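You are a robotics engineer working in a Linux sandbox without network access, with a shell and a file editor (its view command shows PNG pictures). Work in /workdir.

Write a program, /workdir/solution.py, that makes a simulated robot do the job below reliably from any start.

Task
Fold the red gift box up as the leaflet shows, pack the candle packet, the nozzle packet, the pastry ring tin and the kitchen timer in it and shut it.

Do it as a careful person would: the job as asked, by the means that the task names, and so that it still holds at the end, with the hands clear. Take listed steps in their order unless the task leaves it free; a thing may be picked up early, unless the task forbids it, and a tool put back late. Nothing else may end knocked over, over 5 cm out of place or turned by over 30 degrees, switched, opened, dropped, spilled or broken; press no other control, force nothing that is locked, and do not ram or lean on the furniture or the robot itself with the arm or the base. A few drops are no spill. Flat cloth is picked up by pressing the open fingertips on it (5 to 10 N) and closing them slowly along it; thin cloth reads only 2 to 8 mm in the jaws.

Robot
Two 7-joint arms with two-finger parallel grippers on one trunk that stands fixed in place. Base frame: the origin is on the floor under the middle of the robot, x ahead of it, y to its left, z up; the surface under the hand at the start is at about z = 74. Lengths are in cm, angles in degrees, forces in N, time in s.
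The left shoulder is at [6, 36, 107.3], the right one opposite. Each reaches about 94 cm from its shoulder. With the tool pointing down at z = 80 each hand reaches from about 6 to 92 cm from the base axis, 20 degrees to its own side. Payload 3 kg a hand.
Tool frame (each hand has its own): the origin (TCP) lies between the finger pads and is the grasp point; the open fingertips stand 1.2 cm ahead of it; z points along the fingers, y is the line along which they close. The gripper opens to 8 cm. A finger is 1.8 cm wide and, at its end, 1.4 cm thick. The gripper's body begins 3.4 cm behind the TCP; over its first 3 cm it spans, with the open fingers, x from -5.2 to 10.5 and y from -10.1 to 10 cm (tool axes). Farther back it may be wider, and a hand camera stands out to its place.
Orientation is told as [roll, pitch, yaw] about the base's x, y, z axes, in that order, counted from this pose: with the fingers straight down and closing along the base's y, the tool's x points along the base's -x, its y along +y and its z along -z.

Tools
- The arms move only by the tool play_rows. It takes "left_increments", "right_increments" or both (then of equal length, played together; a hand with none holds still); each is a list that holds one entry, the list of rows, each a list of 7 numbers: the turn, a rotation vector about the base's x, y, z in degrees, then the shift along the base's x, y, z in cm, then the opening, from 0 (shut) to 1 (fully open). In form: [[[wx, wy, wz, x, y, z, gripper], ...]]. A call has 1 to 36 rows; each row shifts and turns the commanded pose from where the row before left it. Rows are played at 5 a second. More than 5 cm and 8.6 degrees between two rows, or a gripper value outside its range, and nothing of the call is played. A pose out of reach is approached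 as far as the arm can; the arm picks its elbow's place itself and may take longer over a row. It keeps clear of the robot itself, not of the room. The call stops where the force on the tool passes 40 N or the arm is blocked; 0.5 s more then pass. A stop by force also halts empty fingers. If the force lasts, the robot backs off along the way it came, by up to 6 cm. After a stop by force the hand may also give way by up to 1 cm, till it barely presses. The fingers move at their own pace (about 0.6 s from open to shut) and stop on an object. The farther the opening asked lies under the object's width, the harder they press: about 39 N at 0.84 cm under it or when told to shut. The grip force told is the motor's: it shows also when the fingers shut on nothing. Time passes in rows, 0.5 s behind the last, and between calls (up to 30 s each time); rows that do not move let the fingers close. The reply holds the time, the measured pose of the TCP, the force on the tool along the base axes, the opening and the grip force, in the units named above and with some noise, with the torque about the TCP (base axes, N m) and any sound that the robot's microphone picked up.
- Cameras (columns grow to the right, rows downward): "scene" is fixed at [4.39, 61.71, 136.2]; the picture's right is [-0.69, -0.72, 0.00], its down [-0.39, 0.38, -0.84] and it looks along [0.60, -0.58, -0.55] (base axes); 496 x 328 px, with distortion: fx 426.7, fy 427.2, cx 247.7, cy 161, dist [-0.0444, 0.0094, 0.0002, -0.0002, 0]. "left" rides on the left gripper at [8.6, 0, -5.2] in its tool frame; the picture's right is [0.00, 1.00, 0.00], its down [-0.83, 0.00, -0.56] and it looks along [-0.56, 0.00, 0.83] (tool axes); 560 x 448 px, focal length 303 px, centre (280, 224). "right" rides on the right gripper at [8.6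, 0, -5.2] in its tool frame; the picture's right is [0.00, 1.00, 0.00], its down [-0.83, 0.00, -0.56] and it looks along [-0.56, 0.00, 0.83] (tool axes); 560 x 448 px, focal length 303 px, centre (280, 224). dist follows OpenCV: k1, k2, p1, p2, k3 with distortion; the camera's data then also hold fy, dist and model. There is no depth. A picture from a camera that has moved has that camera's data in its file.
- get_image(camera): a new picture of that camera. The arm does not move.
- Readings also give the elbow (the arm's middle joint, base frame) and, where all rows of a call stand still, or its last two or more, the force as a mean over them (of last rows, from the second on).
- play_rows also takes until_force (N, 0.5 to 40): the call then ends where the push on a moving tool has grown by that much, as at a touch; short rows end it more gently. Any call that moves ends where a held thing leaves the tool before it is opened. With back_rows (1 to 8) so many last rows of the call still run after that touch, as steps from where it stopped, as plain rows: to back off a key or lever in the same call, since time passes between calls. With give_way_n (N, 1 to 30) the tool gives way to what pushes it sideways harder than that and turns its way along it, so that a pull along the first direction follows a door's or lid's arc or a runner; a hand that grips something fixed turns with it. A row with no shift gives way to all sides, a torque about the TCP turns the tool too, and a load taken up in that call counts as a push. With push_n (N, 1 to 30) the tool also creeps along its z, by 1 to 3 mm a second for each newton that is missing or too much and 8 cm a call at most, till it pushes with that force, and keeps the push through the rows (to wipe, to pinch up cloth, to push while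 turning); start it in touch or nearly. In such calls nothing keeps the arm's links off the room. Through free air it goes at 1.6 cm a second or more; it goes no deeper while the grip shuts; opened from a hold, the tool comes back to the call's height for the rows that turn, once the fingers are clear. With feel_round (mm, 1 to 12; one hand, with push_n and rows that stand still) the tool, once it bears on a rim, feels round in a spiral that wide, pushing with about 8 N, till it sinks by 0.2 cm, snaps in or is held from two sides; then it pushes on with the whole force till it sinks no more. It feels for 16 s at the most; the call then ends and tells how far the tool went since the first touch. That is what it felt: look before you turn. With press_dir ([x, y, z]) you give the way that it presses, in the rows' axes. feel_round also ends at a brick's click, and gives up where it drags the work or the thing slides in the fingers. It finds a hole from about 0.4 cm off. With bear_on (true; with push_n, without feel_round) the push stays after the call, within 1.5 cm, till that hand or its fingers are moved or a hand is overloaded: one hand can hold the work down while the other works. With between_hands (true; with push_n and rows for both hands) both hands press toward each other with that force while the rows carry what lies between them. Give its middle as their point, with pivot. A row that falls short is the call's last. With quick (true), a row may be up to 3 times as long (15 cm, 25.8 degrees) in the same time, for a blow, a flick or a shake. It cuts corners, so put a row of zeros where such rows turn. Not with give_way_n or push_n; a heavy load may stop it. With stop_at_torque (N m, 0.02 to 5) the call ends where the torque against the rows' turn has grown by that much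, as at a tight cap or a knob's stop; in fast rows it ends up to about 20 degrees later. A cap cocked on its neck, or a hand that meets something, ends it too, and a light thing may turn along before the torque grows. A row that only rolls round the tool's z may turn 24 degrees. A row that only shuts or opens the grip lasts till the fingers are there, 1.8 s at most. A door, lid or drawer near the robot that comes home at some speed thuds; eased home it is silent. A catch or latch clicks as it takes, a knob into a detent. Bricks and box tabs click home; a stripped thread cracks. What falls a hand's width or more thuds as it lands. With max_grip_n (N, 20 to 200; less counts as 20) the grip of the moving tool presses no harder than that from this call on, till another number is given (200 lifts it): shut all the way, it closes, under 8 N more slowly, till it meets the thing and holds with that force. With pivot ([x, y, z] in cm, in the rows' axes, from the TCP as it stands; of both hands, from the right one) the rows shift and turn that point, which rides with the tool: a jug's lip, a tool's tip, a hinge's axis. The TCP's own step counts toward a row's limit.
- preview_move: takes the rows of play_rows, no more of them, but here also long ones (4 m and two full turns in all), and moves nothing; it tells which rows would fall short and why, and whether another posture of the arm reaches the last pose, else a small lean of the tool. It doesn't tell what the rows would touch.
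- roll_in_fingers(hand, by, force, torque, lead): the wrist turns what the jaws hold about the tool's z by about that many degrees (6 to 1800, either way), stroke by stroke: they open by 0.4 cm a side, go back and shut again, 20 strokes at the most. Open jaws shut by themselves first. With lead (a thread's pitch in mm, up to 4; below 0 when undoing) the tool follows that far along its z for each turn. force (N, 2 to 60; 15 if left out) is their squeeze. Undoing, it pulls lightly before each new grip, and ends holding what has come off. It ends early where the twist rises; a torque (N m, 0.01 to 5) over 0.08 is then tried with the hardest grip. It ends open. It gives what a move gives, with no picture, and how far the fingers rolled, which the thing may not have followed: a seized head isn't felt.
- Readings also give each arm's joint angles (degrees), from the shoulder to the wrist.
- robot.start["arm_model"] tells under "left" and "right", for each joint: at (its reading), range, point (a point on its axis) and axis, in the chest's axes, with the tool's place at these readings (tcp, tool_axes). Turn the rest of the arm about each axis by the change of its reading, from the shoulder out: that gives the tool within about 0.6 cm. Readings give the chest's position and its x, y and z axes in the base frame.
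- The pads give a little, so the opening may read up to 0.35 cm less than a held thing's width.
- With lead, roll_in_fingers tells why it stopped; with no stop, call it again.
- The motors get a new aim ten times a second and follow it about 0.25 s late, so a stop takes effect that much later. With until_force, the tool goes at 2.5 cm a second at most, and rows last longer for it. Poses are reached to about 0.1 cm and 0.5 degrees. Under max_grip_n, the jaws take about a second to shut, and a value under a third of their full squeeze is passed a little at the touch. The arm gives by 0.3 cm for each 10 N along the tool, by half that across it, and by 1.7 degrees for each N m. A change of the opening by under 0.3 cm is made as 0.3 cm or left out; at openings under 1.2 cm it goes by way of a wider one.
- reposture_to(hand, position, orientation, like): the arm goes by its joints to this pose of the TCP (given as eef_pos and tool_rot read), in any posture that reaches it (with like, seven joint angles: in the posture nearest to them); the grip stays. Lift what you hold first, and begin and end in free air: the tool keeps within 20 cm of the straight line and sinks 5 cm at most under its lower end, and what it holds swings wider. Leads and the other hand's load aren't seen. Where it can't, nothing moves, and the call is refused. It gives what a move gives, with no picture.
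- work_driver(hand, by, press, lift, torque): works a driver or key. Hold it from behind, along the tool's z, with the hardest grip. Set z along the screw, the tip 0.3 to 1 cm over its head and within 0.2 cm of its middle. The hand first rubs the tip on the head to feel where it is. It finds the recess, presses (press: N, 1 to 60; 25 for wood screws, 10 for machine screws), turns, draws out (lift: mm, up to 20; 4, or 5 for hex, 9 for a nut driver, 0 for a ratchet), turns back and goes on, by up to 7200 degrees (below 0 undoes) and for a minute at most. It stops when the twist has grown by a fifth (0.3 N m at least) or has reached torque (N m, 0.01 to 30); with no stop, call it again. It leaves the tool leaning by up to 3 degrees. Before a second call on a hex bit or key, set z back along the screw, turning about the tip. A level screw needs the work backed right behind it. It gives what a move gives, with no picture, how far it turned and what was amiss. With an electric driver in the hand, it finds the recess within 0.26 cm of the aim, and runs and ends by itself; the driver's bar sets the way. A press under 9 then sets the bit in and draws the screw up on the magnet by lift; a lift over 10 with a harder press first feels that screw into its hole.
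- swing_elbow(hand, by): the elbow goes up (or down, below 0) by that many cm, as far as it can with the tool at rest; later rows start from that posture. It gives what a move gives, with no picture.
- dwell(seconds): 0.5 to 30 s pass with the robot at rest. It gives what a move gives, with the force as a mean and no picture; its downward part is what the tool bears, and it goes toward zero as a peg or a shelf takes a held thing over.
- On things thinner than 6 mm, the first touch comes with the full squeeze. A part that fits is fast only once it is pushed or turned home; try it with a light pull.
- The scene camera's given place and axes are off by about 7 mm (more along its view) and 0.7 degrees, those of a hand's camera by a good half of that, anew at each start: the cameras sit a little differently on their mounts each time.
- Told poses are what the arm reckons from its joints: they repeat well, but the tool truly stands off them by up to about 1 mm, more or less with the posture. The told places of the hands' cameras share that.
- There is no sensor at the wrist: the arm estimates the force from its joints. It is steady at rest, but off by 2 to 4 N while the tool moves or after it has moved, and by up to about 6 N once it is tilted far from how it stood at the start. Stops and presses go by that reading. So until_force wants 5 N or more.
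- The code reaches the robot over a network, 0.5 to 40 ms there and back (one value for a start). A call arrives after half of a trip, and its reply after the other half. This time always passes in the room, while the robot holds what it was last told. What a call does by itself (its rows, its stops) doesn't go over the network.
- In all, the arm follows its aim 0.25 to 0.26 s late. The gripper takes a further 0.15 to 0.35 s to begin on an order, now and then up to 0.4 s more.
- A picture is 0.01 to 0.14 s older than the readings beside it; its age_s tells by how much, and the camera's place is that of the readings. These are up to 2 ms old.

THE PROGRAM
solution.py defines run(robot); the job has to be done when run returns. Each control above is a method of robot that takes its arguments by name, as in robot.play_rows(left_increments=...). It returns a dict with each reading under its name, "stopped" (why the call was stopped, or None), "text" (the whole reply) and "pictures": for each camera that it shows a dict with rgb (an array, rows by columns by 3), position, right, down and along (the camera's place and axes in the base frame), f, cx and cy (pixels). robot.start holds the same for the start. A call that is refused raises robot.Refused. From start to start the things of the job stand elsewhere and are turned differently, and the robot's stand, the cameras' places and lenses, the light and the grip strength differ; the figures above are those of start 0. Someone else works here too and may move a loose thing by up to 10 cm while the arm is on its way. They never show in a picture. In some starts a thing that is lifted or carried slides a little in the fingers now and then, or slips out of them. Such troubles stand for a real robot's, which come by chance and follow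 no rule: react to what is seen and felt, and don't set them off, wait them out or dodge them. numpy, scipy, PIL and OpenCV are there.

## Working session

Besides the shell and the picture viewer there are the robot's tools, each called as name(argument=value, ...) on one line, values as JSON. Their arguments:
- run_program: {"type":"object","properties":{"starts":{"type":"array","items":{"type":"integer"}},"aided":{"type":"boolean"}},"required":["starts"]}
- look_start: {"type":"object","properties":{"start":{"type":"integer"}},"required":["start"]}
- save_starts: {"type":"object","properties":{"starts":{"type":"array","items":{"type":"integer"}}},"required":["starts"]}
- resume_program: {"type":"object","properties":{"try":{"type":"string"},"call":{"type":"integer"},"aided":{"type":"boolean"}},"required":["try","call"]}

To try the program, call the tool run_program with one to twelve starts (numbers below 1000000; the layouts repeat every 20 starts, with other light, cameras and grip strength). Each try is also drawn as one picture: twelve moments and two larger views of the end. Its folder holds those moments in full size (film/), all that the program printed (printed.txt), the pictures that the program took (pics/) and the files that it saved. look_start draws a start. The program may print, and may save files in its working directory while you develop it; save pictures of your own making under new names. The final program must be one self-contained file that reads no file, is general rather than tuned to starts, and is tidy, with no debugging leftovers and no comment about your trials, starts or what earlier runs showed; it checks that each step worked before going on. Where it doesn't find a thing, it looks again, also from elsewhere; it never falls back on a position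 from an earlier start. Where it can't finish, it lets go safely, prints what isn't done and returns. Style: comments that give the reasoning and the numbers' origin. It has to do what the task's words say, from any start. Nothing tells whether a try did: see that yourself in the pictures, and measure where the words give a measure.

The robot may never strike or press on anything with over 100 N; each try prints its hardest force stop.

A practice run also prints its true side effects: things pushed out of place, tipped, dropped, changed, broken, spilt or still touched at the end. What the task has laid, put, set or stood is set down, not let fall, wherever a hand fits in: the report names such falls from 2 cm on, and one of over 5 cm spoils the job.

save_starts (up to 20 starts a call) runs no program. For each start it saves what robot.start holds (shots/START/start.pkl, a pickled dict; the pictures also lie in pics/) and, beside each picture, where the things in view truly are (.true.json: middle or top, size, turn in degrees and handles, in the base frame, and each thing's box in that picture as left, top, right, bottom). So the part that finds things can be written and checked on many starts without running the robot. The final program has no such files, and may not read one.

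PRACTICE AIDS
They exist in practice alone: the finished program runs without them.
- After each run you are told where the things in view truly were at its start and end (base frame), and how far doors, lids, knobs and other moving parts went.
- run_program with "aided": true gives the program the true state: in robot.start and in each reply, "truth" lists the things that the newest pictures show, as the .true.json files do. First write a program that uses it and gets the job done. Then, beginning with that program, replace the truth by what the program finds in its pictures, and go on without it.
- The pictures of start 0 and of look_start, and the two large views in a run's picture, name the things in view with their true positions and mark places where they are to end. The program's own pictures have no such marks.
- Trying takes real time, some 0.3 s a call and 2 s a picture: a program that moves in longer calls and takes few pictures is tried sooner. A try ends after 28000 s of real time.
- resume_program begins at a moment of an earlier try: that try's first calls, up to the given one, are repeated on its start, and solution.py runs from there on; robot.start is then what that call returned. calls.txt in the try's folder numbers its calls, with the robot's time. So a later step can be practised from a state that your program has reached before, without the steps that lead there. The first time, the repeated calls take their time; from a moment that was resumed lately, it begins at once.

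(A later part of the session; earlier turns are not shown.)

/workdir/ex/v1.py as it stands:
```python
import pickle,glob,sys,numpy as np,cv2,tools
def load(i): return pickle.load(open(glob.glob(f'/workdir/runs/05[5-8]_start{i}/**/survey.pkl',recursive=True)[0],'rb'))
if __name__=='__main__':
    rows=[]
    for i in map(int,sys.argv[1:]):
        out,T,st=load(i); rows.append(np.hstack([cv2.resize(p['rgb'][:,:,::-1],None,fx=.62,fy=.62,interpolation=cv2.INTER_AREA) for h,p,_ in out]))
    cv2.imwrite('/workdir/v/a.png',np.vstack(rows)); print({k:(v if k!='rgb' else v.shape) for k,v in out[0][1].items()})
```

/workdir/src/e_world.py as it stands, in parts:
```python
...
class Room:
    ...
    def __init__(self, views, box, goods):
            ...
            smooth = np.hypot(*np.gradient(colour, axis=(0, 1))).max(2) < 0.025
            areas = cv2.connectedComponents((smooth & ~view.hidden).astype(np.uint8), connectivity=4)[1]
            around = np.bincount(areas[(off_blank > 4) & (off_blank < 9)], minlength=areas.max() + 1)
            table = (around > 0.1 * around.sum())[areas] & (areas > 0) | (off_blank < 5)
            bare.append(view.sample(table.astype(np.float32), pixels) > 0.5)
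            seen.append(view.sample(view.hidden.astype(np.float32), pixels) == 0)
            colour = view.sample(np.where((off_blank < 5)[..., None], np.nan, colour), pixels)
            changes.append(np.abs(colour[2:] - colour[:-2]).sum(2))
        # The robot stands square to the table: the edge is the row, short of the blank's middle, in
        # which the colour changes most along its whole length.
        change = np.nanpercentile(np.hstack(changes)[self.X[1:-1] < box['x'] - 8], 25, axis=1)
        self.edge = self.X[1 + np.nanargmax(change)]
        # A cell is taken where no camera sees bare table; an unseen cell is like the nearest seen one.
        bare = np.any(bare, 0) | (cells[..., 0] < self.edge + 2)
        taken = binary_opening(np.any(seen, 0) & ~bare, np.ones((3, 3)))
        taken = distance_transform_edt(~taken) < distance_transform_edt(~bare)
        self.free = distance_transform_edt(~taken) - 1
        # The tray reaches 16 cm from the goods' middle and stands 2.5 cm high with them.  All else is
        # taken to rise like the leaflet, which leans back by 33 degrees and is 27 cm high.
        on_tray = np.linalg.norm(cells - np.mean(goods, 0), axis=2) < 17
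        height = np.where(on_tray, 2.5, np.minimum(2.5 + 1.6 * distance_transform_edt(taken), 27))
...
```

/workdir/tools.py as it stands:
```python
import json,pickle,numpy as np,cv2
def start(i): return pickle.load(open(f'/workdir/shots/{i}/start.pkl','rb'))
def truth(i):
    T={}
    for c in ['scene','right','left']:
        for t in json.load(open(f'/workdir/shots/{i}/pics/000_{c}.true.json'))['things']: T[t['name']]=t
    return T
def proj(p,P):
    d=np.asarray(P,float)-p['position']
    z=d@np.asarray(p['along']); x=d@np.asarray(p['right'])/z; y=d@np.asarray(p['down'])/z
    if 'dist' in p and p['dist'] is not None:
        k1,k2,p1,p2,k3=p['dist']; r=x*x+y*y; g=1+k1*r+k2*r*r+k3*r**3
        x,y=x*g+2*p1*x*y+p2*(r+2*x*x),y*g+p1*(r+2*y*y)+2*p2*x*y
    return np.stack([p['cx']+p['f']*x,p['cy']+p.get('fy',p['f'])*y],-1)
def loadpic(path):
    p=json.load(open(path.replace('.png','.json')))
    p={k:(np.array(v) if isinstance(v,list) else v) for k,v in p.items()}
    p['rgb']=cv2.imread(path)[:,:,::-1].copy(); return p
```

View /workdir/v/a.png

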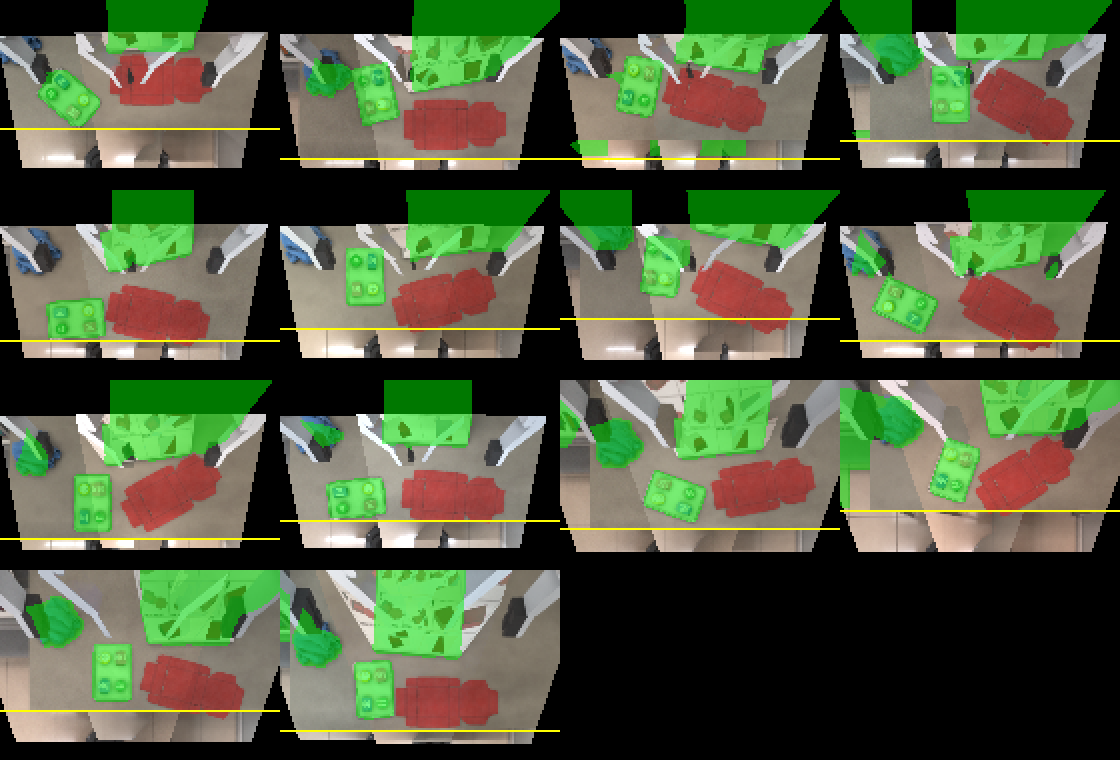

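```bash
cd /workdir; python - <<'E'
s=open('/workdir/src/e_world.py').read()
a=s.index("        # The robot stands square"); b=s.index("        # A cell is taken")
s=s[:a]+'''        # The robot stands square to the table: the edge is the last row, short of the blank's middle,
        # along three quarters of which the colour changes by more than the table's own mottling.
        rows = [(x, np.percentile(row[row > 0], 25)) for x, row in zip(self.X[1:], np.hstack(changes))
                if x < box['x'] - 8 and np.sum(row > 0) > 40]
        self.rows = rows
        self.edge = max((x for x, change in rows if change > 0.06), default=box['x'] - 10)
'''+s[b:]
open('/workdir/src/e_world.py','w').write(s)
E
python ex/v4.py >/dev/null; python - <<'E'
import pickle
for i,(r,b,G) in pickle.load(open('/workdir/ex/rooms.pkl','rb')).items():
    e=r['edge']; print(i,e,' '.join('%d:%.2f'%(x,c) for x,c in r['rows'] if e-2<=x<=e+1),'| table max %.3f'%max([c for x,c in r['rows'] if x>e+1]+[0]))
E
sed -i '/self.rows = rows/d' src/e_world.py
```

```text
0 45.0 43:0.03 44:0.40 45:0.44 46:0.02 | table max 0.060
1 30.0 28:0.03 29:0.95 30:1.01 31:0.03 | table max 0.050
2 40.0 38:0.05 39:0.27 40:0.30 41:0.03 | table max 0.040
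3 40.0 38:0.05 39:0.28 40:0.26 41:0.02 | table max 0.043
4 37.0 35:0.33 36:0.06 37:0.08 38:0.04 | table max 0.039
5 40.0 38:0.04 39:0.26 40:0.27 41:0.02 | table max 0.015
6 45.0 43:0.04 44:0.39 45:0.46 46:0.02 | table max 0.034
7 35.0 33:0.08 34:0.53 35:0.45 36:0.04 | table max 0.059
8 30.0 28:0.03 29:0.97 30:0.98 31:0.03 | table max 0.035
9 40.0 38:0.06 39:0.38 40:0.22 41:0.04 | table max 0.031
11 35.0 33:0.04 34:0.16 35:0.16 36:0.05 | table max 0.046
13 45.0 43:0.09 44:0.28 45:0.20 46:0.02 | table max 0.037
17 40.0 38:0.08 39:0.34 40:0.32 41:0.02 | table max 0.026
18 30.0 28:0.07 29:0.36 30:0.30 31:0.02 | table max 0.046
```

```bash
cd /workdir; sed -i 's/if change > 0.06)/if change > 0.1)/' src/e_world.py; grep '#' runs/052_start9/printed.txt | sed 's/R[FB]E=[0-9.]*//g; s/L[FB]E=[0-9.]*//g; s/[RLFIW][SWT]=[89][0-9.]* //g' | cut -c1-140; grep '#' runs/043_start9/printed.txt | sed 's/R[FB]E=[0-9.]*//g; s/L[FB]E=[0-9.]*//g' | cut -c1-140 | head -8
```

```text
low #7 | box [ 0.  -0.4  2.5] -166.0 17    BW=20.5 RLWw=50 LF=50 L=-1.2 LLWw=49.9
held #9 | box [ 0.  -0.2  1.7] -166.0 11    BW=10.7 RLWw=50 LF=50 LLWw=49.9
over 165 #13 | box [ 0.  -0.3  1.6] -166.0 11    BW=10.5 RLWw=50 LF=50 LLWw=146.3
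rest #15 | box [ 0.  -0.3  1.6] -166.0 10    BW=10.2 RLWw=50 LF=50 LLWw=85.2
set #17 | box [ 0.  -0.3  1.6] -166.0 10    BW=10.2 RLWw=50 LF=50 LLWw=85.2
over 165 #20 | box [ 0.  -0.3  1.6] -166.0 10    BW=10.2 RLWw=166.1 LF=50 LLWw=85.2
rest #22 | box [ 0.  -0.3  1.6] -166.0 10    BW=10.2 RLWw=163.6 LF=50 LLWw=85.2
set #24 | box [ 0.  -0.3  1.6] -166.0 10    BW=10.2 RLWw=163.3 LF=50 LLWw=85.2
released #27 | box [ 0.  -0.2  0.1] -166.0 0    BW=14.8 RLWw=97 LF=50 LLWw=85.2
flat #28 | box [ 0.  -0.2  0.1] -166.0 0    BW=14.8 RLWw=97 LF=50 LLWw=85.2
pinched #6 | box [-0.  -0.1  0.2] -180.0 0 WT=84.2  IW=96.3 FW=89.5   RS=88.9 LS=88.9
50 #7 | box [ 0.1 -3.6  6.4] -178.0 44 WT=84  BW=37.2 IW=96.6 FW=90.5  L=7  RS=89 LLWw=0.7 LS=88.9
91 #9 | box [-0.  -8.8  8.3] -178.0 88 WT=83.9  BW=87.8 IW=96.6 FW=90.5   RS=89 LLWw=0.7 LS=89
back #10 | box [0.  0.  0.2] 180.0 0 WT=83.9  BW=34.9 IW=96.6 FW=89.5  L=-0.9  RS=89 LLWw=0.7 LS=89
carried #11 | box [0.  0.  0.2] -160.0 0 WT=83.9  BW=34.7 IW=96.6 FW=89.7  L=-1.1  RS=89 LLWw=0.7 LS=89
let go #13 | box [0.  0.  0.1] -160.0 0 WT=83.4  BW=34.6 IW=95.7 FW=89.4  L=-1.1  RS=89 LLWw=0.7 LS=89
held #16 | box [ 0.1 -0.   0.2] -160.0 0 WT=83.5  BW=34.5 IW=97 FW=89.6  L=-1.1  RS=89 LS=89 LF=1.3
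at near #18 | box [ 0.1 -0.   0.2] -160.0 0 WT=83.5  BW=34.5 IW=96.9 FW=89.6  L=-1.1  RS=89 LS=89 LF=1.3
```

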